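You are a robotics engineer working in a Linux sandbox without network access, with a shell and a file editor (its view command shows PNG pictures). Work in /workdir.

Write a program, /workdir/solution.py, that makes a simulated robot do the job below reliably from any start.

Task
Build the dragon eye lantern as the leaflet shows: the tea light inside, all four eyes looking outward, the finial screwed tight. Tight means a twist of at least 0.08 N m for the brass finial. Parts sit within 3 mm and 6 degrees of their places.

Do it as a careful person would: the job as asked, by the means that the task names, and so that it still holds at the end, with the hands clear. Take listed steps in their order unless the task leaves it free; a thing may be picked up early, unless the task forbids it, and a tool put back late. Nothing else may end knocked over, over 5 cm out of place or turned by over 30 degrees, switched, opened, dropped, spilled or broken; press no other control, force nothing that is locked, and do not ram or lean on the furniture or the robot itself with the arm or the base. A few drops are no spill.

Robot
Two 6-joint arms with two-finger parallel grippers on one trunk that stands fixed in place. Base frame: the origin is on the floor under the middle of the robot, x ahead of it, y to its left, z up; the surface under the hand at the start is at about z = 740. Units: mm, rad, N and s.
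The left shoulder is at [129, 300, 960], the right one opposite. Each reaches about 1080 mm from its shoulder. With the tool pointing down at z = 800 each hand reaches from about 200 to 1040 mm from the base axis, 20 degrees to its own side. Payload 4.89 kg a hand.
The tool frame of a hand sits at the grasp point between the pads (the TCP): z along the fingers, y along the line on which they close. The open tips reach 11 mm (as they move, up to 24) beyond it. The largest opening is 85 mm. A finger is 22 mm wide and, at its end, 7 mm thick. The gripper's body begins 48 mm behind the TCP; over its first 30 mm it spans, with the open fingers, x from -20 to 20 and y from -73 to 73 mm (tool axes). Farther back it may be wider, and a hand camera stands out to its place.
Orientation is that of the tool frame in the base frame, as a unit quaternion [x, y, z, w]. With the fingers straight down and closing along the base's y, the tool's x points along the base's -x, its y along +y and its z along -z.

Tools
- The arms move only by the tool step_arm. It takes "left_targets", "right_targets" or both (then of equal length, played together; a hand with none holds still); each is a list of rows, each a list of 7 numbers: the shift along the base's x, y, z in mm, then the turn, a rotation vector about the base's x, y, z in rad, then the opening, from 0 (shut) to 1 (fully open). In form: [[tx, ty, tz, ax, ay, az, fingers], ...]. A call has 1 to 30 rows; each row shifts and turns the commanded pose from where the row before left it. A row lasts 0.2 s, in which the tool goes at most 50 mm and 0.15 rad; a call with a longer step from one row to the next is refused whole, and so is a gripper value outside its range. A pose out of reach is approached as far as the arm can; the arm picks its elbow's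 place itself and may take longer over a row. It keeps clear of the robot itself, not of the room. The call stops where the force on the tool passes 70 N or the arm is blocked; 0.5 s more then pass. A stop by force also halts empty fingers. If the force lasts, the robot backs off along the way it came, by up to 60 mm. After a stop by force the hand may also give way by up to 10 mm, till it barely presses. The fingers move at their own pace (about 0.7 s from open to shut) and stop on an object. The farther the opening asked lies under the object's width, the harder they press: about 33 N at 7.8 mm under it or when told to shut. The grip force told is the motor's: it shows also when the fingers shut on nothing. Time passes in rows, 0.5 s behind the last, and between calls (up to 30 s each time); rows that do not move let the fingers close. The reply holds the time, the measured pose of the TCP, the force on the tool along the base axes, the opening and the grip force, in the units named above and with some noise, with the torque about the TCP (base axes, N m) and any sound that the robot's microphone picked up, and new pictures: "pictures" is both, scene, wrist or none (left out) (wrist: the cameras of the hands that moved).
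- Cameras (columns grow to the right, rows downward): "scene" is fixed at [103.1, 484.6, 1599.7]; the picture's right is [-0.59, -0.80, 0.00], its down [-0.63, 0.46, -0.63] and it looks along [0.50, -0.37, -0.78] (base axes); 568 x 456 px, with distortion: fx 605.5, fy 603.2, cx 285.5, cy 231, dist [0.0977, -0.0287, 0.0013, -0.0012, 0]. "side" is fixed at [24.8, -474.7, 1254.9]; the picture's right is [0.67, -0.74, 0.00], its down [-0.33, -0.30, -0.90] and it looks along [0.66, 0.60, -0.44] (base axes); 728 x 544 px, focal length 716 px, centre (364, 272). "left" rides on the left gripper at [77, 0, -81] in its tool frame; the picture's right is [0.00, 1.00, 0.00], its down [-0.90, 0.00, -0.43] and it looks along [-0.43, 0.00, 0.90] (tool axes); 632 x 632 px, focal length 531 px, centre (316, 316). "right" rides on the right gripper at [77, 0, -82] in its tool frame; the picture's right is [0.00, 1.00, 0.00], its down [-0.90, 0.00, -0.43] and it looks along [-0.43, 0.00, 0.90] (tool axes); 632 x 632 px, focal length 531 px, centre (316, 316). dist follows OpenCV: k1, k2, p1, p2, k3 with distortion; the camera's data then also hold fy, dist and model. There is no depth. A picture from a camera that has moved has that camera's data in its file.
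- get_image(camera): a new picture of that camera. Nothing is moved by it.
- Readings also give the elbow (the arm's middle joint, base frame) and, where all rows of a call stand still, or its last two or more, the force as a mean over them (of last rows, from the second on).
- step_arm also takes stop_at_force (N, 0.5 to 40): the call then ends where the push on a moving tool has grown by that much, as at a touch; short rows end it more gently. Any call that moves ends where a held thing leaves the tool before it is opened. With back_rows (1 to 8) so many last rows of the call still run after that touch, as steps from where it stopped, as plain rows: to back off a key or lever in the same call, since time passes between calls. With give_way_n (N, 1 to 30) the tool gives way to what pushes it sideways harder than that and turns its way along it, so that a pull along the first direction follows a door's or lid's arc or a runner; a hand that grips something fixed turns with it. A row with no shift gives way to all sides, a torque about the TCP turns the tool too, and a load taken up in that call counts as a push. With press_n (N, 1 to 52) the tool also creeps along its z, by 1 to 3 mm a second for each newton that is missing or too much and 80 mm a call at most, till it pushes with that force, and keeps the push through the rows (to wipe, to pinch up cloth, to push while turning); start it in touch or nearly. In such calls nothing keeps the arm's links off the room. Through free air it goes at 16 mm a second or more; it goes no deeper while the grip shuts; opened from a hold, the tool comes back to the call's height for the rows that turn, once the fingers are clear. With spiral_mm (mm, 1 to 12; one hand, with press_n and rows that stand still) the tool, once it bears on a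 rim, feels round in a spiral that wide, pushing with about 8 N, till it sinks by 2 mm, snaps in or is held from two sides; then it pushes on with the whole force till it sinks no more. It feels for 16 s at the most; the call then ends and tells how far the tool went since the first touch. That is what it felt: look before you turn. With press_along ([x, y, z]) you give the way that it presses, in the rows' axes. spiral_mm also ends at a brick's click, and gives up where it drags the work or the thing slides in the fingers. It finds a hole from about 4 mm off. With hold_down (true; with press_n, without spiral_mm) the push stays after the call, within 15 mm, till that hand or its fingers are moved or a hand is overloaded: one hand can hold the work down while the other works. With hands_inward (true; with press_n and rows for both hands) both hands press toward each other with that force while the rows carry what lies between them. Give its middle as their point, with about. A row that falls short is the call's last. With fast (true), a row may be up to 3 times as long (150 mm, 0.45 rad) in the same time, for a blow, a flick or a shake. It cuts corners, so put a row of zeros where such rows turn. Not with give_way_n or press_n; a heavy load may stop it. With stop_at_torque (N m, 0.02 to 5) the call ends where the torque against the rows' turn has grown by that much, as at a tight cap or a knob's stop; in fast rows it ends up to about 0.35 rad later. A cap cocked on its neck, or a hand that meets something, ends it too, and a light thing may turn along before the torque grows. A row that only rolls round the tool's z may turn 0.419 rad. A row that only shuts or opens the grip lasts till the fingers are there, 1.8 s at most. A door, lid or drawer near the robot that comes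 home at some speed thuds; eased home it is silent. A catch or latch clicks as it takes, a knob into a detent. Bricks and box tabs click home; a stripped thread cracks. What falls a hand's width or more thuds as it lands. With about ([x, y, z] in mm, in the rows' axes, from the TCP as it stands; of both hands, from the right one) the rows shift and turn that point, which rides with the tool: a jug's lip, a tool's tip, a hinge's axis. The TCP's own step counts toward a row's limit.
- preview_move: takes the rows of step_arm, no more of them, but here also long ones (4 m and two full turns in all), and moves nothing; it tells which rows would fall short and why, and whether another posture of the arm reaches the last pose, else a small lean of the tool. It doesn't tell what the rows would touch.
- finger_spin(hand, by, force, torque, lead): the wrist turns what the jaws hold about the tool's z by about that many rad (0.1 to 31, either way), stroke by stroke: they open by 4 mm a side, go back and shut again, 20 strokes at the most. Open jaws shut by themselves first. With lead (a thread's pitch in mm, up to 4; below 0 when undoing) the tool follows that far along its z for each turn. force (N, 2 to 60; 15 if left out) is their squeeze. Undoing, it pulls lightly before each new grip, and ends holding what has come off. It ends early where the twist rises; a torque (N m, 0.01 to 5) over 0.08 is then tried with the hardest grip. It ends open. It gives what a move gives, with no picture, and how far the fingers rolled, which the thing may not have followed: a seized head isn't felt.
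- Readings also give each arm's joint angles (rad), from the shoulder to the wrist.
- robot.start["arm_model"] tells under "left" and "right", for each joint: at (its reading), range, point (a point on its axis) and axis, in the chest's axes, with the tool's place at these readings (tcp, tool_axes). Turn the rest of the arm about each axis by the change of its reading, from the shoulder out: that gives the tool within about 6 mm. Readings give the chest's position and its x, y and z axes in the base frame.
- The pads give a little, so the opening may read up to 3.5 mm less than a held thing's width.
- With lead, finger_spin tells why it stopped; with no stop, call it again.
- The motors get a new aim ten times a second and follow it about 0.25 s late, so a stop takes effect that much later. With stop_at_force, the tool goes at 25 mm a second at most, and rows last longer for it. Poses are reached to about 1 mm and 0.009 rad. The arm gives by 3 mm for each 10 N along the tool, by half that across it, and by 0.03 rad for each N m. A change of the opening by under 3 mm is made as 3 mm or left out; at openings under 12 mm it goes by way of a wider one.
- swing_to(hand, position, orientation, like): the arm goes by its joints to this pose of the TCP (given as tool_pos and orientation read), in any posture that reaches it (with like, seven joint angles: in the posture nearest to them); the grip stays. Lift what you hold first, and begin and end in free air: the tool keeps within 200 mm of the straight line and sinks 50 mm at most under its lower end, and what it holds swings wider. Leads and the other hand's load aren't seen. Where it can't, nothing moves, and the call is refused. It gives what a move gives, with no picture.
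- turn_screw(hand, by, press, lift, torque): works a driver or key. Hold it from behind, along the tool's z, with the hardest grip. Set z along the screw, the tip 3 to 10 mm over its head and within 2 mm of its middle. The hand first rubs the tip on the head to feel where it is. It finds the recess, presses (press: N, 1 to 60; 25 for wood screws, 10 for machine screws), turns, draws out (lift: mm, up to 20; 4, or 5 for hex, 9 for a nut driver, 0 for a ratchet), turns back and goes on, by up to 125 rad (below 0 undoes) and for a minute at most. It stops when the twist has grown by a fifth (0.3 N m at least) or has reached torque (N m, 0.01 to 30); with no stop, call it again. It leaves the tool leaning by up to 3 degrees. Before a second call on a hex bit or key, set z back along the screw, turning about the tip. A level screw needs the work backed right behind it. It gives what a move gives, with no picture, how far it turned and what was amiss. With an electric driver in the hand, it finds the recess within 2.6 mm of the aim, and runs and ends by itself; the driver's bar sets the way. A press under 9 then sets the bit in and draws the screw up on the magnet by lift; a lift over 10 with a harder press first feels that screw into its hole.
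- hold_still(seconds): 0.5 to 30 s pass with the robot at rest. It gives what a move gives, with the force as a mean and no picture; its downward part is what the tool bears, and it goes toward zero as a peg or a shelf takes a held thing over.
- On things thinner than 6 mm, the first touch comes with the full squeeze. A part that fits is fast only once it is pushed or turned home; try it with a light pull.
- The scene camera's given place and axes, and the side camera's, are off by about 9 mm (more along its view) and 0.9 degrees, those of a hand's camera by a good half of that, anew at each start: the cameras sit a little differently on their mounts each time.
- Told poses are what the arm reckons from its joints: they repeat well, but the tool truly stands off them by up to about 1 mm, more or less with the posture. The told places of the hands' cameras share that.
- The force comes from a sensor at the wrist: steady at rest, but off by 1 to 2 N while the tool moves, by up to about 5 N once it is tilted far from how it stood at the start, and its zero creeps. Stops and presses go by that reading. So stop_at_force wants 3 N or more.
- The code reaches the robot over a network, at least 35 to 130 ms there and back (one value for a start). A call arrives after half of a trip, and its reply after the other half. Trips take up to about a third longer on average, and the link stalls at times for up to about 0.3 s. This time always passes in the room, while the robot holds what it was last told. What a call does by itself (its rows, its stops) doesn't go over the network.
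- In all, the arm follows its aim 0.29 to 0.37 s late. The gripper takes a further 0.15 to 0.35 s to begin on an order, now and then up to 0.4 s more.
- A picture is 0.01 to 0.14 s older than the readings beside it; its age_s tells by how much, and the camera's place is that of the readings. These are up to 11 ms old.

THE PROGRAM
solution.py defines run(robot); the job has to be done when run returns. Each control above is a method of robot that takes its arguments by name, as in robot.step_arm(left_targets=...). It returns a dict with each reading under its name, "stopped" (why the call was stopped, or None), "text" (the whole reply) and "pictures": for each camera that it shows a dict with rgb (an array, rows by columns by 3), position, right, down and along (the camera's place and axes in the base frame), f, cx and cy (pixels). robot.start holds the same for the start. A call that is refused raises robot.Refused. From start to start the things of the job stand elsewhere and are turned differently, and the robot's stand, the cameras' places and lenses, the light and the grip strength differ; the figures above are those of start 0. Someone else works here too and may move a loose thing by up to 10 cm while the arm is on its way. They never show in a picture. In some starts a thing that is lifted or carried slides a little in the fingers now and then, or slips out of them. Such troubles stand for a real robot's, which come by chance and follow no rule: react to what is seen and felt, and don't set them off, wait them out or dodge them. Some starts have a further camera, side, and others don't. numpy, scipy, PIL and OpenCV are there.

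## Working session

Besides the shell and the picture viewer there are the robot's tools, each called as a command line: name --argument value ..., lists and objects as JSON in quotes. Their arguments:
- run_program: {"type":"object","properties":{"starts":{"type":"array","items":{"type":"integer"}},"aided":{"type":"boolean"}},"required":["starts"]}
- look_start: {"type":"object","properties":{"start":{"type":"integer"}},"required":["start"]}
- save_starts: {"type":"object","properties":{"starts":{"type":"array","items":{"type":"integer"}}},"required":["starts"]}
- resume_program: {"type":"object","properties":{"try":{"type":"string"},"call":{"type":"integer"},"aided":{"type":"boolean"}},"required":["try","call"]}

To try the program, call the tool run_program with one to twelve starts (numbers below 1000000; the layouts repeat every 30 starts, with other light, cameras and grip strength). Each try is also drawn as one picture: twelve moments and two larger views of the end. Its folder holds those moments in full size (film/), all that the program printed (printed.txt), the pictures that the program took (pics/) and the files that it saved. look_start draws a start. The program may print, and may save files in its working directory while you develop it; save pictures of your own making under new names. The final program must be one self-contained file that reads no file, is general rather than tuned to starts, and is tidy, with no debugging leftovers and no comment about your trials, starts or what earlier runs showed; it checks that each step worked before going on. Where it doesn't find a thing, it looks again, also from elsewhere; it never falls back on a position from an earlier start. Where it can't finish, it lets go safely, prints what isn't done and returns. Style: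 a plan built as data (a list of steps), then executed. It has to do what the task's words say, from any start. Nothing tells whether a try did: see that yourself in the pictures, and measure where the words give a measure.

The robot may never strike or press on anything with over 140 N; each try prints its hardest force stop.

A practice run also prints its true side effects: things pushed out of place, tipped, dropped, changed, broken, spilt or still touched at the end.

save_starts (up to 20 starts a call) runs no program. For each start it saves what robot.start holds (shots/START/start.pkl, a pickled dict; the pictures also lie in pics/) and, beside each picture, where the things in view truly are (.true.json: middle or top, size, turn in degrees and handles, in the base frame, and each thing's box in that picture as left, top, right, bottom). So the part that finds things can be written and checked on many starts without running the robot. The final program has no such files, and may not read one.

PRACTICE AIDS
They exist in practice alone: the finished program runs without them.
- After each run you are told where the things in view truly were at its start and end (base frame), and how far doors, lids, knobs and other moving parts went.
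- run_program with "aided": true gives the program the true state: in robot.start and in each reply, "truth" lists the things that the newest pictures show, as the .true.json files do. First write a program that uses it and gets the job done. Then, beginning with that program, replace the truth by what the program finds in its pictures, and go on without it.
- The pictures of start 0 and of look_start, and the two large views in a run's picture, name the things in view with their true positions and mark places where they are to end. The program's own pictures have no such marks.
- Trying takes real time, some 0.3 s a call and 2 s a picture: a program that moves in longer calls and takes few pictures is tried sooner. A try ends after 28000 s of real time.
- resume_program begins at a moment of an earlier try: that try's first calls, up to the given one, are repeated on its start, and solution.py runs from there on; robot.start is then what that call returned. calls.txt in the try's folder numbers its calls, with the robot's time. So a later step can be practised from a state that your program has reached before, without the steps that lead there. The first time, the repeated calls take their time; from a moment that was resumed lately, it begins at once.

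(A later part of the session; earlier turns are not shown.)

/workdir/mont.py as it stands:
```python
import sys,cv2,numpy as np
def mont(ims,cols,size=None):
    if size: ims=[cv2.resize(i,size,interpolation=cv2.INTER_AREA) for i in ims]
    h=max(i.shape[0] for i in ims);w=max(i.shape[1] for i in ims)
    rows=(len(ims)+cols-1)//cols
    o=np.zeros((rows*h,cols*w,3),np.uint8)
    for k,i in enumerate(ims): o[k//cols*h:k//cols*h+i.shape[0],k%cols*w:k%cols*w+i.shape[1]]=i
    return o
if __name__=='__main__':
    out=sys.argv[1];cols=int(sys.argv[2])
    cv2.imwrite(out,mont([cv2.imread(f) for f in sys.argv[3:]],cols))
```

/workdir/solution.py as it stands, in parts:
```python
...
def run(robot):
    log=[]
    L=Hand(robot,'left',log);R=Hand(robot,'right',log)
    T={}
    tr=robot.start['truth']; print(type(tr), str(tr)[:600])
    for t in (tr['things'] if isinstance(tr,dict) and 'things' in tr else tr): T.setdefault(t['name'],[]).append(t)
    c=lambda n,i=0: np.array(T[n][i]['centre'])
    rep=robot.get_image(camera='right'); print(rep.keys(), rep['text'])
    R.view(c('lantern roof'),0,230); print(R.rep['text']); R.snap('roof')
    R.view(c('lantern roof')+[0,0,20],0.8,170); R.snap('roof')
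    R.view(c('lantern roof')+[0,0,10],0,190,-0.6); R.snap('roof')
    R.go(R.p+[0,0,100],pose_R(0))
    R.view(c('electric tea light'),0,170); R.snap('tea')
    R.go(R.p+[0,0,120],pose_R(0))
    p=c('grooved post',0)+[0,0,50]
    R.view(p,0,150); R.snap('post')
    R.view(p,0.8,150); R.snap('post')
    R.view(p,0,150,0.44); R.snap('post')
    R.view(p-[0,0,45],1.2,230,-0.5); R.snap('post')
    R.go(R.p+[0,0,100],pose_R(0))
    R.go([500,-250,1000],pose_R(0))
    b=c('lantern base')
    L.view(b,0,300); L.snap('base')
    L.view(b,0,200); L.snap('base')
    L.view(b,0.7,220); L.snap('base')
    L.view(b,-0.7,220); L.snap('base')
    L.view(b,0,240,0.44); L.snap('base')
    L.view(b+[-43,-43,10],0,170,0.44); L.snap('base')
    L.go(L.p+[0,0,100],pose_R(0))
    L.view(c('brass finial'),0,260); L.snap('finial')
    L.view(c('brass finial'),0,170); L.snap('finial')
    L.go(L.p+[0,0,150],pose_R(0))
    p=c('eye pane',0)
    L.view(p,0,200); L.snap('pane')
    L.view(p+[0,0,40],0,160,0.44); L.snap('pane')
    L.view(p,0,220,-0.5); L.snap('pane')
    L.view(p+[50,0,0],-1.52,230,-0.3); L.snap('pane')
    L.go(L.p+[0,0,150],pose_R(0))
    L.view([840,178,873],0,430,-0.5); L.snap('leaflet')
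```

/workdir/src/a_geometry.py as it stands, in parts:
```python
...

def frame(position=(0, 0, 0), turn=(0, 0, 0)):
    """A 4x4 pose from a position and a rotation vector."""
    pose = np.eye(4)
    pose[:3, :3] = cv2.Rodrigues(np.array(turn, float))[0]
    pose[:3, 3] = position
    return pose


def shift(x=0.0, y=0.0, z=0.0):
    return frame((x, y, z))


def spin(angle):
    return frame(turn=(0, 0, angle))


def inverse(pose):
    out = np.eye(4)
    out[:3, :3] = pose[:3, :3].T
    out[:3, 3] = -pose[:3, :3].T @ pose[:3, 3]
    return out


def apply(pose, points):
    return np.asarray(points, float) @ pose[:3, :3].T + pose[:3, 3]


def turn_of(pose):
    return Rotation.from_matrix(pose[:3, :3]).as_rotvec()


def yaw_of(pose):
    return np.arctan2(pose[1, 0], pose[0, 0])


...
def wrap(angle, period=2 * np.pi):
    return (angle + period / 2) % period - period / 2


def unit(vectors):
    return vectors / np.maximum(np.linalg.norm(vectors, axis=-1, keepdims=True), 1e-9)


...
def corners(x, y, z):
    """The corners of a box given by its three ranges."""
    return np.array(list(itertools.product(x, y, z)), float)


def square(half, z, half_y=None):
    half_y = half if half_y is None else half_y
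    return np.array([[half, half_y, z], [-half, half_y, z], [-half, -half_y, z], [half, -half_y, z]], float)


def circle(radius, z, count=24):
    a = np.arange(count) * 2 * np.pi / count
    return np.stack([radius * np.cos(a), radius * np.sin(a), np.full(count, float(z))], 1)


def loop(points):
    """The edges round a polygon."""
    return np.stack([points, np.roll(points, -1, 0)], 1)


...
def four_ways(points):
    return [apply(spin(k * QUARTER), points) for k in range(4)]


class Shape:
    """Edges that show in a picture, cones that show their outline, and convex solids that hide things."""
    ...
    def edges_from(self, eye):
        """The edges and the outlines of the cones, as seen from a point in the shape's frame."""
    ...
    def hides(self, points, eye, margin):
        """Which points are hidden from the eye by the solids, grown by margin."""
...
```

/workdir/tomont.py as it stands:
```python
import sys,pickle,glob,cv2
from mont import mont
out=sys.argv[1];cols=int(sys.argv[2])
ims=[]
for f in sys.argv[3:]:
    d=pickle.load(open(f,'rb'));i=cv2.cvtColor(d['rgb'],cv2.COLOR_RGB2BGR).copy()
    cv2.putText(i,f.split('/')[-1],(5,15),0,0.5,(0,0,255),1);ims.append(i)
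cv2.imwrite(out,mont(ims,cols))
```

View /workdir/v/a.png

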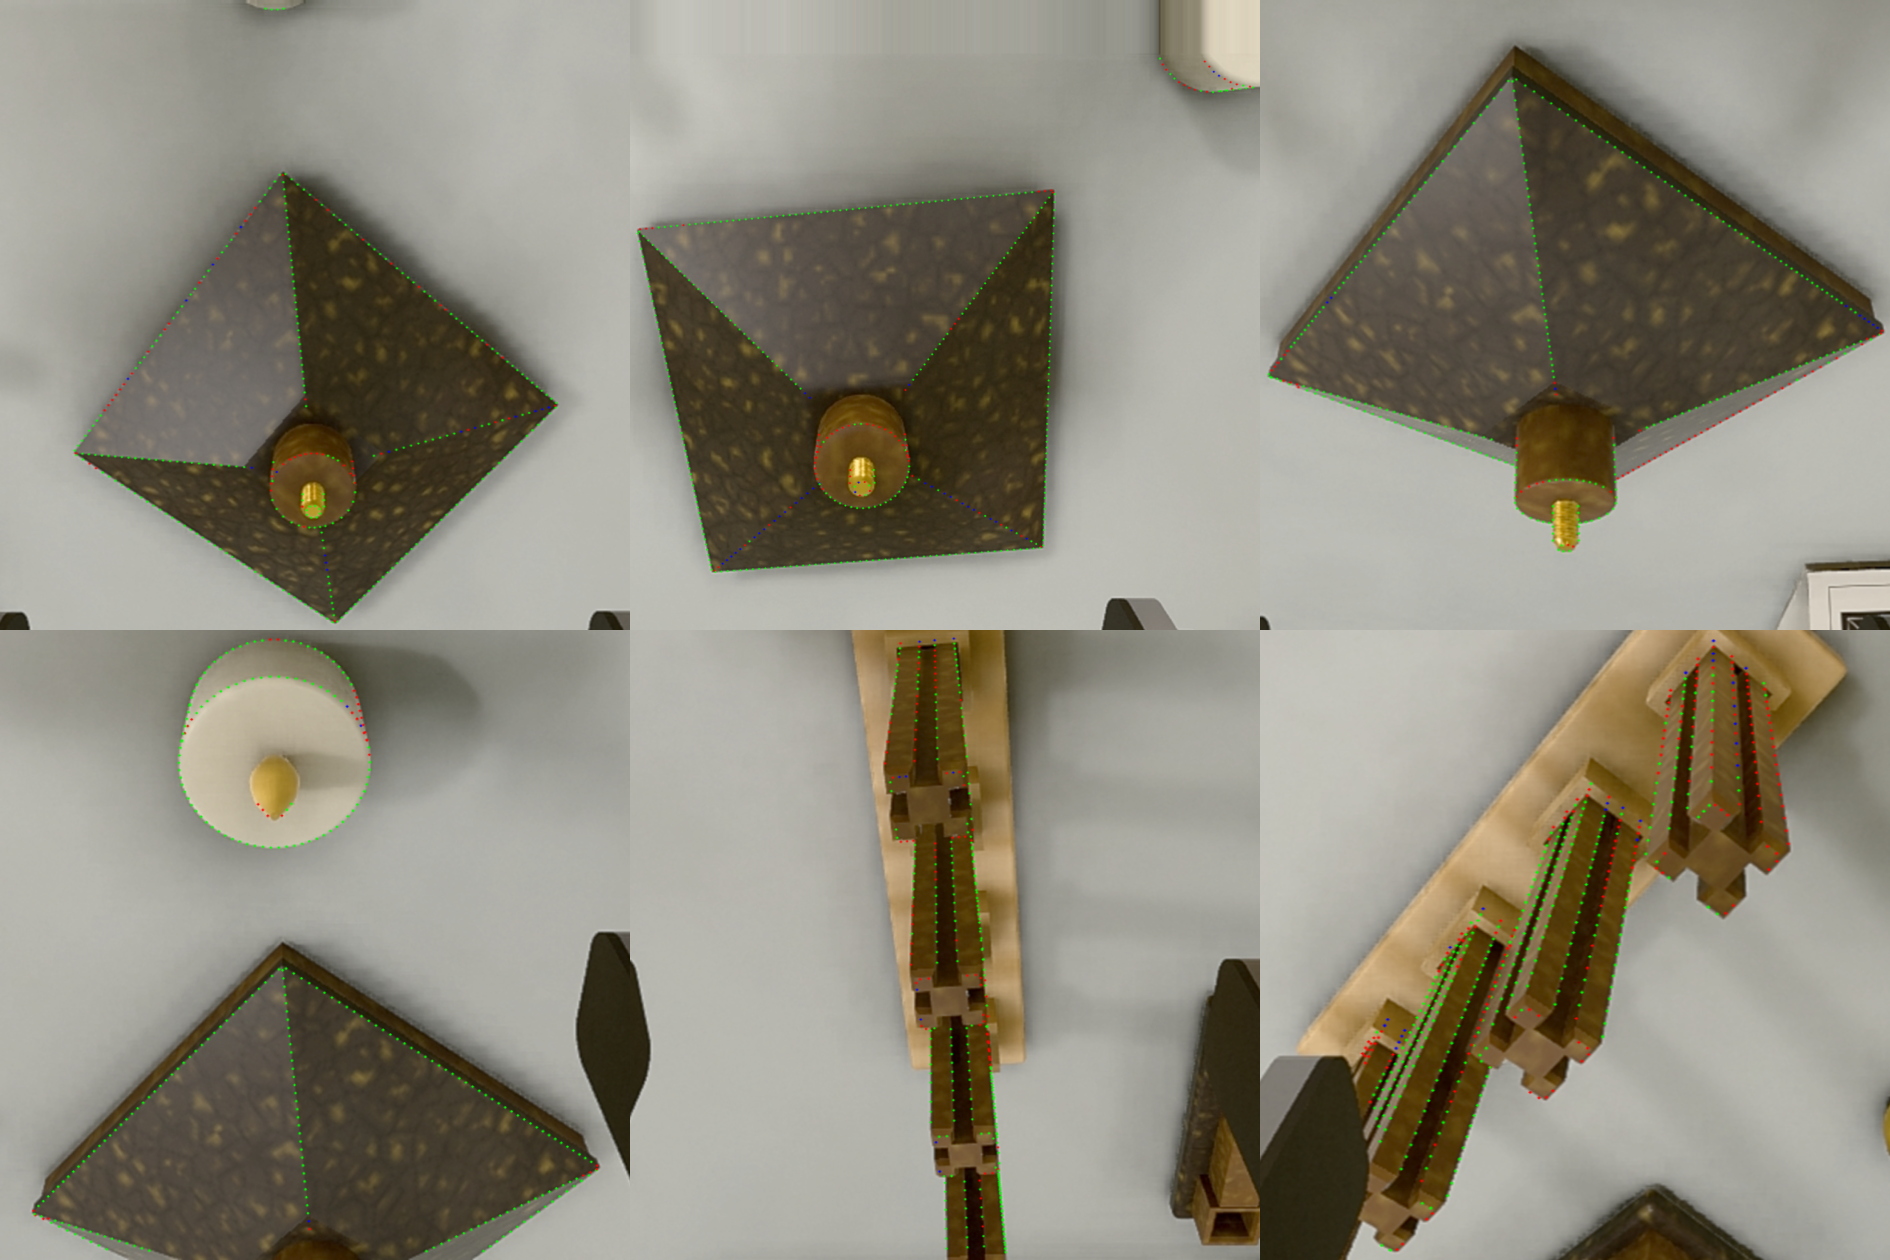

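```bash
cd /workdir; cat > src/b_parts.py <<'E'


# ---------------------------------------------------------------- the kit (mm; z = 0 is a part's foot)

PITCH = 42.0
FLOOR = 10.0
SILL = 28.0
BOARD = 12.0
POST_LENGTH = 100.0
PANE_HEIGHT = 83.0


def base_shape():
    corner = np.array([PITCH, PITCH, 0])
    edges = four_ways(loop(square(11.85, SILL) + corner)) + four_ways(loop(square(9.45, SILL) + corner))
    for y in (PITCH - 7.9, PITCH + 7.9):
        edges += four_ways([[-29, y, SILL - 0.3], [29, y, SILL - 0.3]])
    edges += [rim(23.1, 16)] + four_ways([[-58, 60.8, 9], [58, 60.8, 9]])
    solids = [corners((-60.8, 60.8), (-60.8, 60.8), (0, 9))]
    solids += four_ways(corners((-11.85, 11.85), (-11.85, 11.85), (0, SILL)) + corner)
    solids += four_ways(corners((-PITCH, PITCH), (PITCH - 7.9, PITCH + 7.9), (0, SILL - 0.3)))
    return Shape(edges, solids)


def light_shape():
    solids = [np.r_[circle(19, 0), circle(19, 22)], np.r_[circle(3, 22), circle(4.4, 31), [[0, 0, 43]]]]
    return Shape([rim(19, 22), rim(19, 0)], solids, [(19, 0, 19, 22)])


def post_shape():
    edges = [[[x, y, 3], [x, y, 97]] for x, y in ((8, 8), (8, 2.25), (2.25, 8))]
    for z in (0, POST_LENGTH):
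        edges += [[[7.3, 7.3, z], [7.3, 3.2, z]], [[7.3, 7.3, z], [3.2, 7.3, z]]]
    solid = np.r_[square(7.3, 0), square(8, 2), square(8, 98), square(7.3, POST_LENGTH)]
    return Shape(four_ways(edges), [solid])


def pane_shape():
    w, t, h = 37.5, 1.9, PANE_HEIGHT
    edges = [loop(square(w, 0, t)), loop(square(w, h, t)), np.stack([square(w, 0, t), square(w, h, t)], 1)]
    return Shape(edges, [corners((-w, w), (-t, t), (0, h))])


def roof_shape():
    eave, crown = square(57.1, 10.8), square(12.3, 35.5)
    solids = [np.r_[eave, crown], np.r_[circle(11.9, 35), circle(11.9, 53.6)], np.r_[circle(3, 53), circle(3, 64)]]
    return Shape([loop(eave), np.stack([eave, crown], 1), rim(11.9, 53.6)], solids, [(11.9, 35.5, 11.9, 53.6), (3, 54, 3, 64)])


def finial_shape():
    return Shape([rim(13.3, 0), rim(13.3, 12)], [np.r_[circle(13.3, 0), circle(13.3, 12), [[0, 0, 27]]]], [(13.3, 0, 13.3, 12)])


SHAPES = {"base": base_shape(), "light": light_shape(), "post": post_shape(), "pane": pane_shape(),
          "roof": roof_shape(), "finial": finial_shape()}


class Thing:
    def __init__(self, kind, pose):
        self.kind, self.shape, self.pose = kind, SHAPES[kind], pose
E
cat > src/c_vision.py <<'E'


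# ---------------------------------------------------------------- pictures


def camera_pose(picture):
    pose = np.eye(4)
    pose[:3, :3] = Rotation.from_matrix(np.stack([picture[k] for k in ("right", "down", "along")], 1)).as_matrix()
    pose[:3, 3] = picture["position"]
    return pose


def tip_reach(opening):
    """How far the finger tips stand beyond the TCP."""
    return 24.0 - 13.0 * (opening / 85.0) ** 2.6


def finger_shape(opening):
    tip = tip_reach(opening)
    sides = [np.r_[corners((-11, 11), (opening / 2, opening / 2 + 8), (-40, tip)),
                   corners((-14, 14), (opening / 2 + 5, opening / 2 + 22), (-60, tip - 25))] for _ in range(2)]
    return Shape([], [sides[0], sides[1] * [1, -1, 1]])


class View:
    """A picture of a hand's camera, with the place it was taken from."""

    def __init__(self, hand, picture):
        self.hand = hand
        self.image = np.asarray(picture["rgb"], np.float32)
        self.size = np.array(self.image.shape[1::-1])
        self.focal = picture["f"]
        self.centre = np.array([picture["cx"], picture["cy"]]) - 0.5
        self.told = camera_pose(picture)
        self.tool = self.told @ inverse(hand.mount)
        self.fingers = finger_shape(hand.opening)

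    @property
    def pose(self):
        return self.told @ self.hand.mount_error

    def project(self, points, pose=None):
        local = apply(inverse(self.pose if pose is None else pose), points)
        return local[..., :2] / np.maximum(local[..., 2:], 1.0) * self.focal + self.centre

    def shows(self, points, things):
        """Which points lie in the picture, hidden neither by the fingers nor by the things."""
        pixels, eye = self.project(points), self.pose[:3, 3]
        seen = ((pixels > 4) & (pixels < self.size - 5)).all(1)
        for shape, pose, margin in [(self.fingers, self.tool, 1.0)] + things:
            local = inverse(pose)
            seen[seen] = ~shape.hides(apply(local, points[seen]), apply(local, eye), margin)
        return seen

    def edge_samples(self, shape, pose, others):
        """Points along the visible edges (in the shape's frame), their pixels and the edges' normals there."""
        edges = shape.edges_from(apply(inverse(pose), self.pose[:3, 3]))
        ends = self.project(apply(pose, edges))
        counts = np.minimum(np.linalg.norm(ends[:, 1] - ends[:, 0], axis=1) / 4 + 0.6, 120).astype(int)
        which = np.repeat(np.arange(len(edges)), counts)
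        share = (np.arange(len(which)) - np.repeat(np.cumsum(counts) - counts, counts) + 0.5) / counts[which]
        points = edges[which, 0] + share[:, None] * (edges[which, 1] - edges[which, 0])
        seen = self.shows(apply(pose, points), [(shape, pose, -0.12)] + [(t.shape, t.pose, 0.4) for t in others])
        along = unit(ends[which, 1] - ends[which, 0])[seen]
        return points[seen], self.project(apply(pose, points[seen])), along @ [[0, 1], [-1, 0]]

    def find_edges(self, pixels, normals, reach):
        """The offset of the likeliest edge along each normal, and its contrast."""
        across = np.arange(-reach - 1.5, reach + 1.6, 0.5)
        along = np.linspace(-2.4, 2.4, 5)[:, None] * (normals @ [[0, 1], [-1, 0]])[:, None, None]
        grid = (pixels[:, None] + across[:, None] * normals[:, None])[:, :, None] + along
        grid = grid.reshape(len(pixels), -1, 2).astype(np.float32)
        profile = cv2.remap(self.image, grid, None, cv2.INTER_LINEAR, borderMode=cv2.BORDER_REPLICATE)
        profile = profile.reshape(len(pixels), len(across), 5, 3).mean(2)
        step = np.linalg.norm(profile[:, 3:] - profile[:, :-3], axis=2)
        at = ((across[3:] + across[:-3]) / 2)[1:-1]
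        before, middle, after = step[:, :-2], step[:, 1:-1], step[:, 2:]
        merit = np.where((middle >= before) & (middle > after), np.sqrt(middle) * np.exp(-(at / reach) ** 2), 0)
        best = np.arange(len(pixels)), merit.argmax(1)
        bend = np.minimum(before[best] - 2 * middle[best] + after[best], -1e-6)
        offset = at[best[1]] + 0.5 * np.clip(0.5 * (before[best] - after[best]) / bend, -0.5, 0.5)
        return offset, np.where(merit[best] > 0, middle[best], 0)


class Fit:
    """A fitted pose; match is the share of its visible edges that the pictures show."""

    def __init__(self, pose, match=0.0, samples=0, mount_error=None):
        self.pose, self.match, self.samples, self.mount_error = pose, match, samples, mount_error


def fit_edges(views, shape, pose, slack, reaches=(6, 4, 3, 2, 1.5), others=(), pivot=None, calibrate=False):
    """Moves a shape till its edges lie on those in the pictures.

    slack holds how far it may be off (three shifts, three turns) in the axes of the pose pivot. With
    calibrate, the place of the camera on its hand is corrected as well.
    """
    pivot = pose if pivot is None else pivot
    hand, start_error = views[0].hand, views[0].hand.mount_error
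    slack = np.r_[slack, [5, 5, 5, 0.01, 0.01, 0.01] if calibrate else np.zeros(6)]
    free = np.flatnonzero(slack)
    within = inverse(pivot) @ pose

    def unpack(state):
        change = np.zeros(12)
        change[free] = state * slack[free]
        return pivot @ frame(change[:3], change[3:6]) @ within, start_error @ frame(change[6:9], change[9:])

    def misses(state, found):
        placed, error = unpack(state)
        return np.concatenate([
            (view.project(apply(placed, points), view.told @ error if calibrate else None) * normals).sum(1) - line
            for view, points, normals, line, _ in found])

    state = np.zeros(len(free))
    for reach in reaches:
        found = []
        for view in views:
            points, pixels, normals = view.edge_samples(shape, unpack(state)[0], others)
            if len(points):
                offset, contrast = view.find_edges(pixels, normals, reach)
                found.append((view, points, normals, (pixels * normals).sum(1) + offset, contrast))
        if not found:
            hand.mount_error = start_error
            return Fit(pose)
        contrast = np.concatenate([f[4] for f in found])
        miss = misses(state, found)
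        slope = np.stack([(misses(state + 1e-3 * d, found) - miss) * 1e3 for d in np.eye(len(free))], 1)
        change = np.zeros(len(free))
        for _ in range(8):
            weight = np.minimum(contrast / 25, 1) / (1 + ((miss + slope @ change) / (0.3 * reach)) ** 2) ** 2 / 4
            change = -np.linalg.solve(slope.T @ (slope * weight[:, None]) + np.eye(len(free)),
                                      slope.T @ (weight * miss) + state)
        state = state + change
        hand.mount_error = unpack(state)[1]
    match = np.mean((np.abs(misses(state, found)) < 0.8) * np.clip(contrast / 12, 0, 1))
    return Fit(unpack(state)[0], match, len(contrast))
E
cat > src/d_hand.py <<'E'


# ---------------------------------------------------------------- hands

DOWN = np.diag([-1.0, 1.0, -1.0, 1.0])
FULL_OPENING = 85.0


def pointing_down(position, yaw, lean=0.0):
    """The tool's pose with its camera behind it, seen in the direction yaw."""
    return shift(*position) @ spin(yaw) @ DOWN @ frame(turn=(0, lean, 0))


class Hand:
    def __init__(self, robot, side):
        self.robot, self.side = robot, side
        self.read(robot.start)
        self.grip = self.opening
        tool = self.pose.copy()
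        chest = np.transpose(robot.start["chest axes"])
        tool[:3, :3] = Rotation.from_matrix(chest @ np.transpose(robot.start["arm_model"][side]["tool_axes"])).as_matrix()
        self.mount = inverse(tool) @ camera_pose(robot.start["pictures"][side])
        self.mount_error = np.eye(4)

    def read(self, reply):
        self.reply = reply
        self.pose = frame(reply[self.side + "_tool_pos"], Rotation.from_quat(reply[self.side + "_orientation"]).as_rotvec())
        self.force = np.array(reply[self.side + "_wrist_force"])
        self.moment = np.array(reply[self.side + "_moment"])
        self.opening = reply[self.side + "_opening"]
        return reply

    def play(self, steps, **options):
        """Plays rows of shifts and turns; tells why they were stopped, if so."""
        rows = [[float(v) for v in step] + [self.grip / FULL_OPENING] for step in steps]
        for first in range(0, len(rows), 30):
            reply = self.read(self.robot.step_arm(**{self.side + "_targets": rows[first:first + 30]}, **options))
            if reply["stopped"]:
                return reply["stopped"]
        return None

    def move(self, target, pace=45.0, **options):
        way = target[:3, 3] - self.pose[:3, 3]
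        turn = turn_of(target @ inverse(self.pose))
        count = int(max(1, np.ceil(np.linalg.norm(way) / pace), np.ceil(np.linalg.norm(turn) / 0.14)))
        return self.play([np.r_[way, turn] / count] * count + [np.zeros(6)], **options)

    def set_grip(self, width):
        self.grip = float(np.clip(width, 0, FULL_OPENING))
        self.play([np.zeros(6)] * 2)

    def look(self):
        return View(self, self.robot.get_image(camera=self.side)["pictures"][self.side])

    def aimed_at(self, point, yaw, distance, lean=0.0):
        """The tool's pose that puts a point in the middle of the picture."""
        pose = pointing_down((0, 0, 0), yaw, lean)
        return shift(*(point - apply(pose @ self.mount, (0, 0, distance)))) @ pose
E
cat > dev_hooks.py <<'E'


# ---- development hooks
import pickle
_count=[0]
TAG=['x']
_look=Hand.look
def _dev_look(self):
    rep=self.robot.get_image(camera=self.side);pic=rep['pictures'][self.side]
    v=View(self,pic);d=dict(pic)
    d.update(p=v.tool[:3,3],R=v.tool[:3,:3],w=self.opening,side=self.side,mount=self.mount,err=self.mount_error,truth=rep.get('truth'))
    v.n=_count[0]
    pickle.dump(d,open(f'v_{_count[0]:03d}_{TAG[0]}.pkl','wb'));_count[0]+=1
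    return v
Hand.look=_dev_look
np.set_printoptions(precision=2,suppress=True,linewidth=200)
def pp(T): return f'{T[:3,3]} rot {np.degrees(turn_of(T))}'
def st(h,tag=''):
    r=h.reply
    print(f"  {tag} t={r.get('time')} p={h.pose[:3,3]} F={h.force} M={h.moment} w={h.opening} gf={r.get(h.side+'_gripper_force')} stop={r['stopped']}",[l for l in r['text'].split('\n') if not l.startswith(('left','right','chest','time'))])
E
cat > explore2.py <<'E'
def run(robot):
    L=Hand(robot,'left');R=Hand(robot,'right')
    print(pp(L.mount))
    T={}
    for t in robot.start['truth']: T.setdefault(t['name'],[]).append(t)
    def tp(n,i=0):
        t=T[n][i];return frame([*t['centre'][:2],t['foot_top_z'][0]],[0,0,np.radians(t['yaw'])])
    R.move(pointing_down((450,-300,1100),0))
    base=Thing('base',tp('lantern base'))
    c=apply(base.pose,(0,0,25));vs=[];TAG[0]='cal'
    for yaw,d,lean in((0,230,0),(1.2,230,0),(1.2,260,.44),(-1.2,260,.44),(-1.2,230,0),(0,300,-.3)):
        tg=L.aimed_at(c,yaw,d,lean);L.move(tg);print('err',pp(inverse(tg)@L.pose));vs.append(L.look());print('   by cam',pp(inverse(tg)@vs[-1].tool))
    f=fit_edges(vs,base.shape,base.pose,[2,2,2,0,0,.03],(20,16,12,8,6,4,3,2,1.5,1.5),calibrate=True)
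    base.pose=f.pose;print(pp(f.pose),f.match,pp(L.mount_error))
    def survey(th,c,yaws,d,slack):
        vs=[]
        for y in yaws: L.move(L.aimed_at(c,y,d));vs.append(L.look())
        f=fit_edges(vs,th.shape,th.pose,slack,(8,6,4,3,2,1.5));print(th.kind,pp(f.pose),f.match);th.pose=f.pose
    def up(z=960): L.move(shift(z=z-L.pose[2,3])@L.pose)
    def show(name,h):
        TAG[0]=name+'held';L.look()
        home=L.pose.copy()
        L.move(pointing_down((520,150,1010),0));L.look()
        c=apply(L.pose,(0,0,h));TAG[0]=name+'side'
        R.move(R.aimed_at(c,1.57,190,-1.13));R.look()
        L.move(pointing_down((520,150,1010),1.57));R.look()
        L.move(pointing_down((520,150,1010),0.6));R.look()
        L.move(frame(L.pose[:3,3],(-1.0,0,0))@pointing_down((0,0,0),0.3))
        c=apply(L.pose,(0,0,h));R.move(R.aimed_at(c,1.57,200,-1.4));R.look()
        R.move(shift(y=-150)@R.pose)
        L.move(pointing_down((520,150,1010),0));L.move(home)
    def pick(th,h,yaw,w):
        tg=pointing_down(apply(th.pose,(0,0,h)),yaw)
        L.grip=w;L.move(shift(z=60)@tg);L.move(tg,pace=15,stop_at_force=6);st(L,'down');L.move(tg);st(L,'down2')
        TAG[0]=th.kind+'open';L.look()
        L.set_grip(0);st(L,'shut');TAG[0]=th.kind+'shut';L.look();L.move(shift(z=20)@L.pose,pace=5);st(L,'lift');up();st(L,'up')
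        return tg
    def putback(tg,w):
        L.move(shift(z=30)@tg);L.move(shift(z=30)@tg);L.move(tg,pace=10,stop_at_force=6);st(L,'back');L.set_grip(w);up()
    up();fin=Thing('finial',tp('brass finial'));TAG[0]='finial'
    survey(fin,apply(fin.pose,(0,0,10)),(0,1),190,[2,2,0,0,0,0])
    tg=pick(fin,26,1.57,45);show('finial',15);putback(tg,45)
    roof=Thing('roof',tp('lantern roof'));TAG[0]='roof';L.grip=85
    R.move(pointing_down((350,-500,1100),0))
    L.move(L.aimed_at(apply(roof.pose,(0,0,30)),0,300))
    survey(roof,apply(roof.pose,(0,0,30)),(0,-1),230,[2,2,0,0,0,.03])
    tg=pick(roof,61,-0.68,45)
    TAG[0]='roofheld';L.look()
    L.move(pointing_down((520,150,1010),0))
    c=apply(L.pose,(0,0,45));TAG[0]='roofside'
    R.move(R.aimed_at(c,1.57,230,-1.13));R.look()
    L.move(frame(L.pose[:3,3],(-1.0,0,0))@pointing_down((0,0,0),0.0))
    c=apply(L.pose,(0,0,55));R.move(R.aimed_at(c,1.57,220,-1.5));R.look()
    R.move(R.aimed_at(c,1.2,220,-1.2));R.look()
    R.move(R.aimed_at(c,1.9,220,-1.5));R.look()
    R.move(pointing_down((350,-500,1100),0))
    L.move(pointing_down((520,150,1010),0));L.move(shift(z=150)@tg);putback(tg,45)
    L.grip=85;L.move(pointing_down((450,100,1010),0))
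    post=Thing('post',tp('grooved post'));TAG[0]='post'
    survey(post,apply(post.pose,(0,0,80)),(-.7,.9),170,[2,2,0,0.01,0.01,.03])
    tg=pick(post,98,wrap(yaw_of(post.pose),QUARTER),35);show('post',55)
    a=wrap(yaw_of(base.pose),QUARTER);B=frame(base.pose[:3,3],(0,0,a))
    held=inverse(tg)@post.pose
    tg=pointing_down(apply(B,(-42,-42,10+98)),a)
    L.move(shift(z=60)@tg);L.move(shift(z=24)@tg,pace=10);L.move(shift(z=24)@tg);TAG[0]='posthover';v=L.look()
    p=Thing('post',v.tool@held)
    f=fit_edges([v],p.shape,p.pose,[1,1,1,.01,.01,.01]);p.pose=f.pose;print('held',pp(inverse(v.tool@held)@f.pose),f.match)
    f=fit_edges([v],base.shape,base.pose,[1,1,.3,0,0,.01],others=[p]);print('base',pp(f.pose),f.match)
    a=wrap(yaw_of(f.pose),QUARTER);B=frame(f.pose[:3,3],(0,0,a))
    d=apply(B,(-42,-42,0))-p.pose[:3,3];print('d',d)
    L.play([[d[0],d[1],0,0,0,0],[0]*6]);st(L,'aligned')
    for i in range(16):
        L.play([[0,0,-2,0,0,0],[0]*6]);st(L,f'in{i}')
        if L.force[2]>25: break
    L.play([[0,0,6,0,0,0],[0]*6,[0]*6]);st(L,'relax')
    L.play([[0,0,2,0,0,0],[0]*6,[0]*6]);st(L,'pull')
    L.play([[0,0,-3,0,0,0],[0]*6,[0]*6]);st(L,'again')
    TAG[0]='postin';L.look();L.set_grip(35);st(L,'open');L.look();up(900);L.look()
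    survey(p,apply(p.pose,(0,0,60)),(-.7,.9),200,[2,2,2,0.02,0.02,.03])
    up()
    pane=Thing('pane',tp('eye pane'));TAG[0]='pane'
    survey(pane,apply(pane.pose,(0,0,70)),(0,-.7,-1.4),170,[3,3,1,0.05,0.01,.03])
    tg=pick(pane,80,yaw_of(pane.pose),25);show('pane',40);putback(tg,25)
E
cat src/[a-d]_*.py dev_hooks.py explore2.py > solution.py; python3 -c "import solution"
```

```text
(no output)
```

run_program --starts '[0]' --aided true

```text
start 0: the program ran to its end; ended at 249 s after 175 calls; force stops 0; side effects: none; picture: runs/004_start0/film.png
truly, at the start (base frame, mm): lantern base middle [653.0, 230.0, 754.0], turned -180.0 degrees; electric tea light middle [467.0, -157.0, 761.0], turned -5.0 degrees; grooved post middle [457.0, 61.0, 802.0], turned -85.0 degrees; eye pane middle [529.0, 386.0, 793.0], turned -87.0 degrees; grooved post middle [505.0, 65.0, 802.0], turned -85.0 degrees; eye pane middle [579.0, 388.0, 793.0], turned -87.0 degrees; grooved post middle [553.0, 70.0, 802.0], turned -85.0 degrees; eye pane middle [629.0, 390.0, 793.0], turned -87.0 degrees; grooved post middle [600.0, 74.0, 802.0], turned -85.0 degrees; eye pane middle [679.0, 393.0, 793.0], turned -87.0 degrees; lantern roof middle [607.0, -147.0, 772.0], turned 51.0 degrees; brass finial middle [511.0, 210.0, 755.0], turned 28.0 degrees; post holder middle [529.0, 67.0, 753.0], turned -85.0 degrees; pane holder middle [610.0, 389.0, 753.0], turned -87.0 degrees; leaflet middle [858.0, 178.0, 873.0], turned -86.0 degrees; spacer pillar middle [580.0, -315.0, 776.0], turned -90.0 degrees
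truly, at the end (base frame, mm): lantern base middle [653.0, 230.0, 754.0], turned -180.0 degrees; electric tea light middle [467.0, -157.0, 761.0], turned -5.0 degrees; grooved post middle [611.0, 187.0, 802.0], turned -90.0 degrees; eye pane middle [479.0, 385.0, 746.0], turned -87.0 degrees; grooved post middle [505.0, 65.0, 802.0], turned -85.0 degrees; eye pane middle [578.0, 388.0, 793.0], turned -87.0 degrees; grooved post middle [553.0, 70.0, 802.0], turned -85.0 degrees; eye pane middle [628.0, 390.0, 793.0], turned -87.0 degrees; grooved post middle [600.0, 74.0, 802.0], turned -85.0 degrees; eye pane middle [678.0, 393.0, 793.0], turned -87.0 degrees; lantern roof middle [606.0, -147.0, 772.0], turned 53.0 degrees; brass finial middle [511.0, 210.0, 755.0], turned 29.0 degrees; pane holder middle [609.0, 389.0, 753.0], turned -87.0 degrees; spacer pillar middle [580.0, -315.0, 776.0], turned -90.0 degrees; nylon bush middle [528.0, -306.0, 761.0], turned -90.0 degrees; post holder middle [529.0, 67.0, 753.0], turned -85.0 degrees
e []
  in6 t=178.6 p=[611.4 187.4 858.8] F=[0.9 1.  0.7] M=[ 0.08 -0.04  0.  ] w=16.1 gf=32.5 stop=None []
  in7 t=179.7 p=[611.4 187.8 856.7] F=[0.5 0.6 0. ] M=[ 0.06 -0.03  0.01] w=16.1 gf=32.8 stop=None []
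  in8 t=180.8 p=[611.3 187.7 854.3] F=[ 0.3  0.5 -0.5] M=[-0.01 -0.02  0.01] w=16.1 gf=32.6 stop=None []
  in9 t=181.8 p=[611.  187.6 852.2] F=[1.  1.  0.7] M=[ 0.11 -0.05 -0.01] w=16.1 gf=32.5 stop=None []
  in10 t=182.9 p=[611.2 187.7 850.1] F=[0.8 0.6 1. ] M=[0.03 0.03 0.01] w=16.1 gf=32.7 stop=None []
  in11 t=184.0 p=[611.4 187.7 850.1] F=[0.  0.1 4.8] M=[0.08 0.06 0.02] w=16.1 gf=32.8 stop=None []
  in12 t=185.1 p=[611.5 187.6 850.1] F=[-0.3  0.7  9.5] M=[0.03 0.21 0.02] w=16.1 gf=32.9 stop=None []
  in13 t=186.2 p=[611.6 187.4 850.1] F=[-0.6  2.8 13.8] M=[0.02 0.15 0.  ] w=16.1 gf=32.9 stop=None []
  in14 t=187.3 p=[611.9 187.2 850.3] F=[-2.8  2.1 19.3] M=[-0.01  0.23  0.01] w=16.1 gf=33.0 stop=None []
  in15 t=188.3 p=[611.9 187.1 850.3] F=[-2.4  3.7 23.6] M=[0.04 0.31 0.01] w=16.1 gf=32.8 stop=None []
  relax t=189.6 p=[611.8 187.1 850.3] F=[0.2 2.  9.6] M=[0.07 0.02 0.01] w=16.1 gf=32.7 stop=None []
  pull t=190.9 p=[611.8 187.3 850.3] F=[0.1 1.2 4.9] M=[-0.03  0.02  0.01] w=16.1 gf=32.7 stop=None []
  again t=192.2 p=[611.8 187.  850.3] F=[-0.2  2.7 11.8] M=[0.06 0.1  0.01] w=16.1 gf=32.4 stop=None []
  open t=194.4 p=[611.7 187.2 850.3] F=[0.1 0.3 0.1] M=[-0.04  0.01  0.01] w=35.3 gf=0.0 stop=None []
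post [611.76 187.46 774.24] rot [  0.13   0.07 -89.71] 0.6625271
pane [530.04 386.39 749.98] rot [ -0.25   0.25 -87.27] 0.4159416
  down t=213.6 p=[530.4 386.2 830.1] F=[0.2 0.2 0.1] M=[-0.01  0.03  0.02] w=25.2 gf=0.0 stop=None []
  down2 t=214.7 p=[530.5 386.3 830.2] F=[ 0.3 -0.4 -0.3] M=[0.06 0.05 0.02] w=25.2 gf=0.0 stop=None []
  shut t=216.3 p=[530.7 386.3 830.1] F=[1.6 0.2 0.4] M=[-0.01 -0.01 -0.02] w=8.4 gf=32.8 stop=None []
  lift t=218.1 p=[530.8 387.  849.5] F=[ 0.7  0.1 -1.1] M=[0.   0.07 0.  ] w=3.8 gf=29.2 stop=None []
  up t=219.6 p=[530.2 386.5 960.5] F=[ 0.2  0.  -1.4] M=[0.01 0.03 0.  ] w=3.8 gf=29.3 stop=None []
  back t=245.6 p=[530.5 386.7 859.8] F=[ 0.1  0.  -0.8] M=[0.   0.02 0.  ] w=3.8 gf=28.8 stop=stopped in row 2 (left hand): the force on the tool changed by as much as was asked; the commanded pose now lies on the row's line, as far along as the tool got ["stopped in row 2 (left hand): the force on the tool changed by as much as was asked; the commanded pose now lies on the row's line, as far along as the tool got"]
```

```bash
cd /workdir; R=runs/004_start0; cut -c1-170 $R/printed.txt | head -75; ls $R | tr '\n' ' '; python3 tomont.py v/a.png 4 $R/v_*finial[ohs]* $R/v_*roof[ohs]*;  python3 tomont.py v/b.png 4 $R/v_*post[ohsi]*; python3 tomont.py v/c.png 4 $R/v_*pane*
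```

```text
[ 76.98  -0.17 -81.42] rot [-19.98 -19.99  88.36]
err [ 0.43 -0.27  0.31] rot [-0.11 -0.   -0.11]
   by cam [ 0.3  -0.05 -0.21] rot [-0.06 -0.03 -0.05]
err [ 0.64 -0.81  0.11] rot [-0.09 -0.06 -0.06]
   by cam [ 0.31 -0.64  0.12] rot [-0.09 -0.08  0.  ]
err [-0.22  0.53 -1.05] rot [0.39 0.14 0.22]
   by cam [-0.43  0.29 -1.32] rot [0.37 0.16 0.2 ]
err [ 0.7  -0.95 -0.17] rot [-0.01 -0.03  0.12]
   by cam [ 0.53 -0.64 -0.  ] rot [ 0.   -0.04  0.11]
err [-0.63  0.4   0.11] rot [-0.35  0.1  -0.1 ]
   by cam [-0.55  0.92 -0.01] rot [-0.3   0.13 -0.05]
err [-0.14  0.43 -0.01] rot [-0.08 -0.06  0.24]
   by cam [-0.49  0.76  0.18] rot [ 0.   -0.09  0.25]
[653.78 230.27 739.96] rot [  -0.     -0.   -179.78] 0.85928553 [ 2.19 -3.04  3.25] rot [-0.65 -0.07 -0.06]
finial [511.58 209.98 740.  ] rot [ 0.  0. 28.] 0.52419513
  down t=29.9 p=[511.8 210.4 766.1] F=[0.1 0.1 0.7] M=[-0.01  0.03  0.01] w=45.1 gf=0.0 stop=None []
  down2 t=31.0 p=[511.3 209.7 766.2] F=[0.4 0.2 0.3] M=[-0.03  0.07  0.01] w=45.1 gf=0.0 stop=None []
  shut t=32.6 p=[511.3 209.7 766.2] F=[ 0.1  0.3 -0.1] M=[-0.04  0.02  0.  ] w=26.9 gf=33.3 stop=None []
  lift t=34.4 p=[510.9 209.8 785.7] F=[ 0.3  0.4 -1.3] M=[-0.05  0.04  0.  ] w=26.9 gf=32.6 stop=None []
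  up t=36.1 p=[511.2 209.8 960.6] F=[-0.1 -0.1 -0.9] M=[ 0.02 -0.02  0.  ] w=26.9 gf=32.5 stop=None []
  back t=65.6 p=[511.5 209.7 766.2] F=[0.1 0.3 0.8] M=[-0.07 -0.02  0.  ] w=26.9 gf=32.9 stop=stopped in row 5 (left hand): the force on the tool changed by as much as wa
roof [ 606.94 -146.37  740.  ] rot [ 0.   0.  51.1] 0.7256975
  down t=85.1 p=[ 607.  -146.5  801.6] F=[ 0.8 -0.2  0.5] M=[0.03 0.12 0.01] w=44.8 gf=0.1 stop=None []
  down2 t=86.2 p=[ 607.  -146.5  800.6] F=[ 0.7 -0.2  0.6] M=[0.03 0.1  0.01] w=44.8 gf=0.1 stop=None []
  shut t=88.0 p=[ 606.9 -146.5  800.7] F=[0.9 0.3 0.8] M=[0.09 0.04 0.04] w=24.1 gf=32.8 stop=None []
  lift t=89.8 p=[ 606.5 -146.4  821. ] F=[-0.1  0.  -2. ] M=[ 0.02 -0.02  0.  ] w=24.1 gf=32.7 stop=None []
  up t=91.5 p=[ 606.8 -145.4  960.7] F=[ 0.7  0.4 -1.6] M=[-0.05  0.1   0.  ] w=24.1 gf=33.2 stop=None []
  back t=119.8 p=[ 606.4 -146.9  802.9] F=[0.5 0.3 3. ] M=[0.15 0.05 0.06] w=23.4 gf=32.7 stop=None []
post [457.47  60.92 752.  ] rot [  0.08   0.05 -84.87] 0.79286623
  down t=136.8 p=[457.5  60.8 850.2] F=[0.8 0.  0.1] M=[0.02 0.12 0.01] w=34.6 gf=0.1 stop=None []
  down2 t=137.9 p=[457.5  60.8 850.2] F=[0.3 0.3 0.5] M=[-0.02  0.04  0.01] w=34.6 gf=0.0 stop=None []
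  shut t=139.5 p=[457.5  60.8 850.2] F=[0.3 0.1 0.4] M=[-0.03  0.03  0.01] w=16.1 gf=32.9 stop=None []
  lift t=141.3 p=[457.5  60.5 870. ] F=[ 0.9 -0.3 -1. ] M=[ 0.05  0.13 -0.01] w=16.1 gf=33.0 stop=None []
  up t=142.6 p=[457.4  60.7 960.3] F=[ 0.3  0.  -0.6] M=[0.01 0.05 0.  ] w=16.1 gf=32.6 stop=None []
held [0.06 0.13 0.18] rot [-0.12  0.04 -0.  ] 0.7980188
base [653.49 230.01 739.91] rot [  -0.     -0.   -179.82] 0.962584
d [ -1.01  -0.48 -34.23]
  aligned t=171.0 p=[611.1 187.4 871.8] F=[ 0.1  0.2 -0.4] M=[-0.01  0.02  0.01] w=16.1 gf=32.9 stop=None []
  in0 t=172.1 p=[611.2 187.4 870.5] F=[-0.1  0.4 -0.1] M=[-0.05 -0.01  0.02] w=16.1 gf=32.6 stop=None []
  in1 t=173.2 p=[611.  187.3 868.2] F=[ 0.3  0.4 -0.2] M=[-0.04  0.04  0.01] w=16.1 gf=33.2 stop=None []
  in2 t=174.2 p=[611.  187.2 866.1] F=[-0.1 -0.2 -0.3] M=[0.04 0.   0.02] w=16.1 gf=32.7 stop=None []
  in3 t=175.3 p=[611.  187.5 864.1] F=[0.2 0.  0.2] M=[0.02 0.06 0.01] w=16.1 gf=32.6 stop=None []
  in4 t=176.4 p=[611.6 187.8 862. ] F=[1.1 1.4 0.4] M=[ 0.09  0.02 -0.01] w=16.1 gf=32.9 stop=None []
  in5 t=177.5 p=[611.1 187.4 860.6] F=[1.7 2.1 1.7] M=[ 0.2  -0.07 -0.03] w=16.1 gf=32.8 stop=None []
  in6 t=178.6 p=[611.4 187.4 858.8] F=[0.9 1.  0.7] M=[ 0.08 -0.04  0.  ] w=16.1 gf=32.5 stop=None []
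  in7 t=179.7 p=[611.4 187.8 856.7] F=[0.5 0.6 0. ] M=[ 0.06 -0.03  0.01] w=16.1 gf=32.8 stop=None []
  in8 t=180.8 p=[611.3 187.7 854.3] F=[ 0.3  0.5 -0.5] M=[-0.01 -0.02  0.01] w=16.1 gf=32.6 stop=None []
  in9 t=181.8 p=[611.  187.6 852.2] F=[1.  1.  0.7] M=[ 0.11 -0.05 -0.01] w=16.1 gf=32.5 stop=None []
  in10 t=182.9 p=[611.2 187.7 850.1] F=[0.8 0.6 1. ] M=[0.03 0.03 0.01] w=16.1 gf=32.7 stop=None []
  in11 t=184.0 p=[611.4 187.7 850.1] F=[0.  0.1 4.8] M=[0.08 0.06 0.02] w=16.1 gf=32.8 stop=None []
  in12 t=185.1 p=[611.5 187.6 850.1] F=[-0.3  0.7  9.5] M=[0.03 0.21 0.02] w=16.1 gf=32.9 stop=None []
  in13 t=186.2 p=[611.6 187.4 850.1] F=[-0.6  2.8 13.8] M=[0.02 0.15 0.  ] w=16.1 gf=32.9 stop=None []
  in14 t=187.3 p=[611.9 187.2 850.3] F=[-2.8  2.1 19.3] M=[-0.01  0.23  0.01] w=16.1 gf=33.0 stop=None []
  in15 t=188.3 p=[611.9 187.1 850.3] F=[-2.4  3.7 23.6] M=[0.04 0.31 0.01] w=16.1 gf=32.8 stop=None []
  relax t=189.6 p=[611.8 187.1 850.3] F=[0.2 2.  9.6] M=[0.07 0.02 0.01] w=16.1 gf=32.7 stop=None []
  pull t=190.9 p=[611.8 187.3 850.3] F=[0.1 1.2 4.9] M=[-0.03  0.02  0.01] w=16.1 gf=32.7 stop=None []
  again t=192.2 p=[611.8 187.  850.3] F=[-0.2  2.7 11.8] M=[0.06 0.1  0.01] w=16.1 gf=32.4 stop=None []
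  open t=194.4 p=[611.7 187.2 850.3] F=[0.1 0.3 0.1] M=[-0.04  0.01  0.01] w=35.3 gf=0.0 stop=None []
post [611.76 187.46 774.24] rot [  0.13   0.07 -89.71] 0.6625271
pane [530.04 386.39 749.98] rot [ -0.25   0.25 -87.27] 0.4159416
  down t=213.6 p=[530.4 386.2 830.1] F=[0.2 0.2 0.1] M=[-0.01  0.03  0.02] w=25.2 gf=0.0 stop=None []
  down2 t=214.7 p=[530.5 386.3 830.2] F=[ 0.3 -0.4 -0.3] M=[0.06 0.05 0.02] w=25.2 gf=0.0 stop=None []
  shut t=216.3 p=[530.7 386.3 830.1] F=[1.6 0.2 0.4] M=[-0.01 -0.01 -0.02] w=8.4 gf=32.8 stop=None []
  lift t=218.1 p=[530.8 387.  849.5] F=[ 0.7  0.1 -1.1] M=[0.   0.07 0.  ] w=3.8 gf=29.2 stop=None []
  up t=219.6 p=[530.2 386.5 960.5] F=[ 0.2  0.  -1.4] M=[0.01 0.03 0.  ] w=3.8 gf=29.3 stop=None []
  back t=245.6 p=[530.5 386.7 859.8] F=[ 0.1  0.  -0.8] M=[0.   0.02 0.  ] w=3.8 gf=28.8 stop=stopped in row 2 (left hand): the force on the tool changed by as much as wa
calls.txt film film.png pics printed.txt solution.py v_000_cal.pkl v_001_cal.pkl v_002_cal.pkl v_003_cal.pkl v_004_cal.pkl v_005_cal.pkl v_006_finial.pkl v_007_finial.pkl v_008_finialopen.pkl v_009_finialshut.pkl v_010_finialheld.pkl v_011_finialheld.pkl v_012_finialside.pkl v_013_finialside.pkl v_014_finialside.pkl v_015_finialside.pkl v_016_roof.pkl v_017_roof.pkl v_018_roofopen.pkl v_019_roofshut.pkl v_020_roofheld.pkl v_021_roofside.pkl v_022_roofside.pkl v_023_roofside.pkl v_024_roofside.pkl v_025_post.pkl v_026_post.pkl v_027_postopen.pkl v_028_postshut.pkl v_029_postheld.pkl v_030_postheld.pkl v_031_postside.pkl v_032_postside.pkl v_033_postside.pkl v_034_postside.pkl v_035_posthover.pkl v_036_postin.pkl v_037_postin.pkl v_038_postin.pkl v_039_postin.pkl v_040_postin.pkl v_041_pane.pkl v_042_pane.pkl v_043_pane.pkl v_044_paneopen.pkl v_045_paneshut.pkl v_046_paneheld.pkl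 v_047_paneheld.pkl v_048_paneside.pkl v_049_paneside.pkl v_050_paneside.pkl v_051_paneside.pkl 
```

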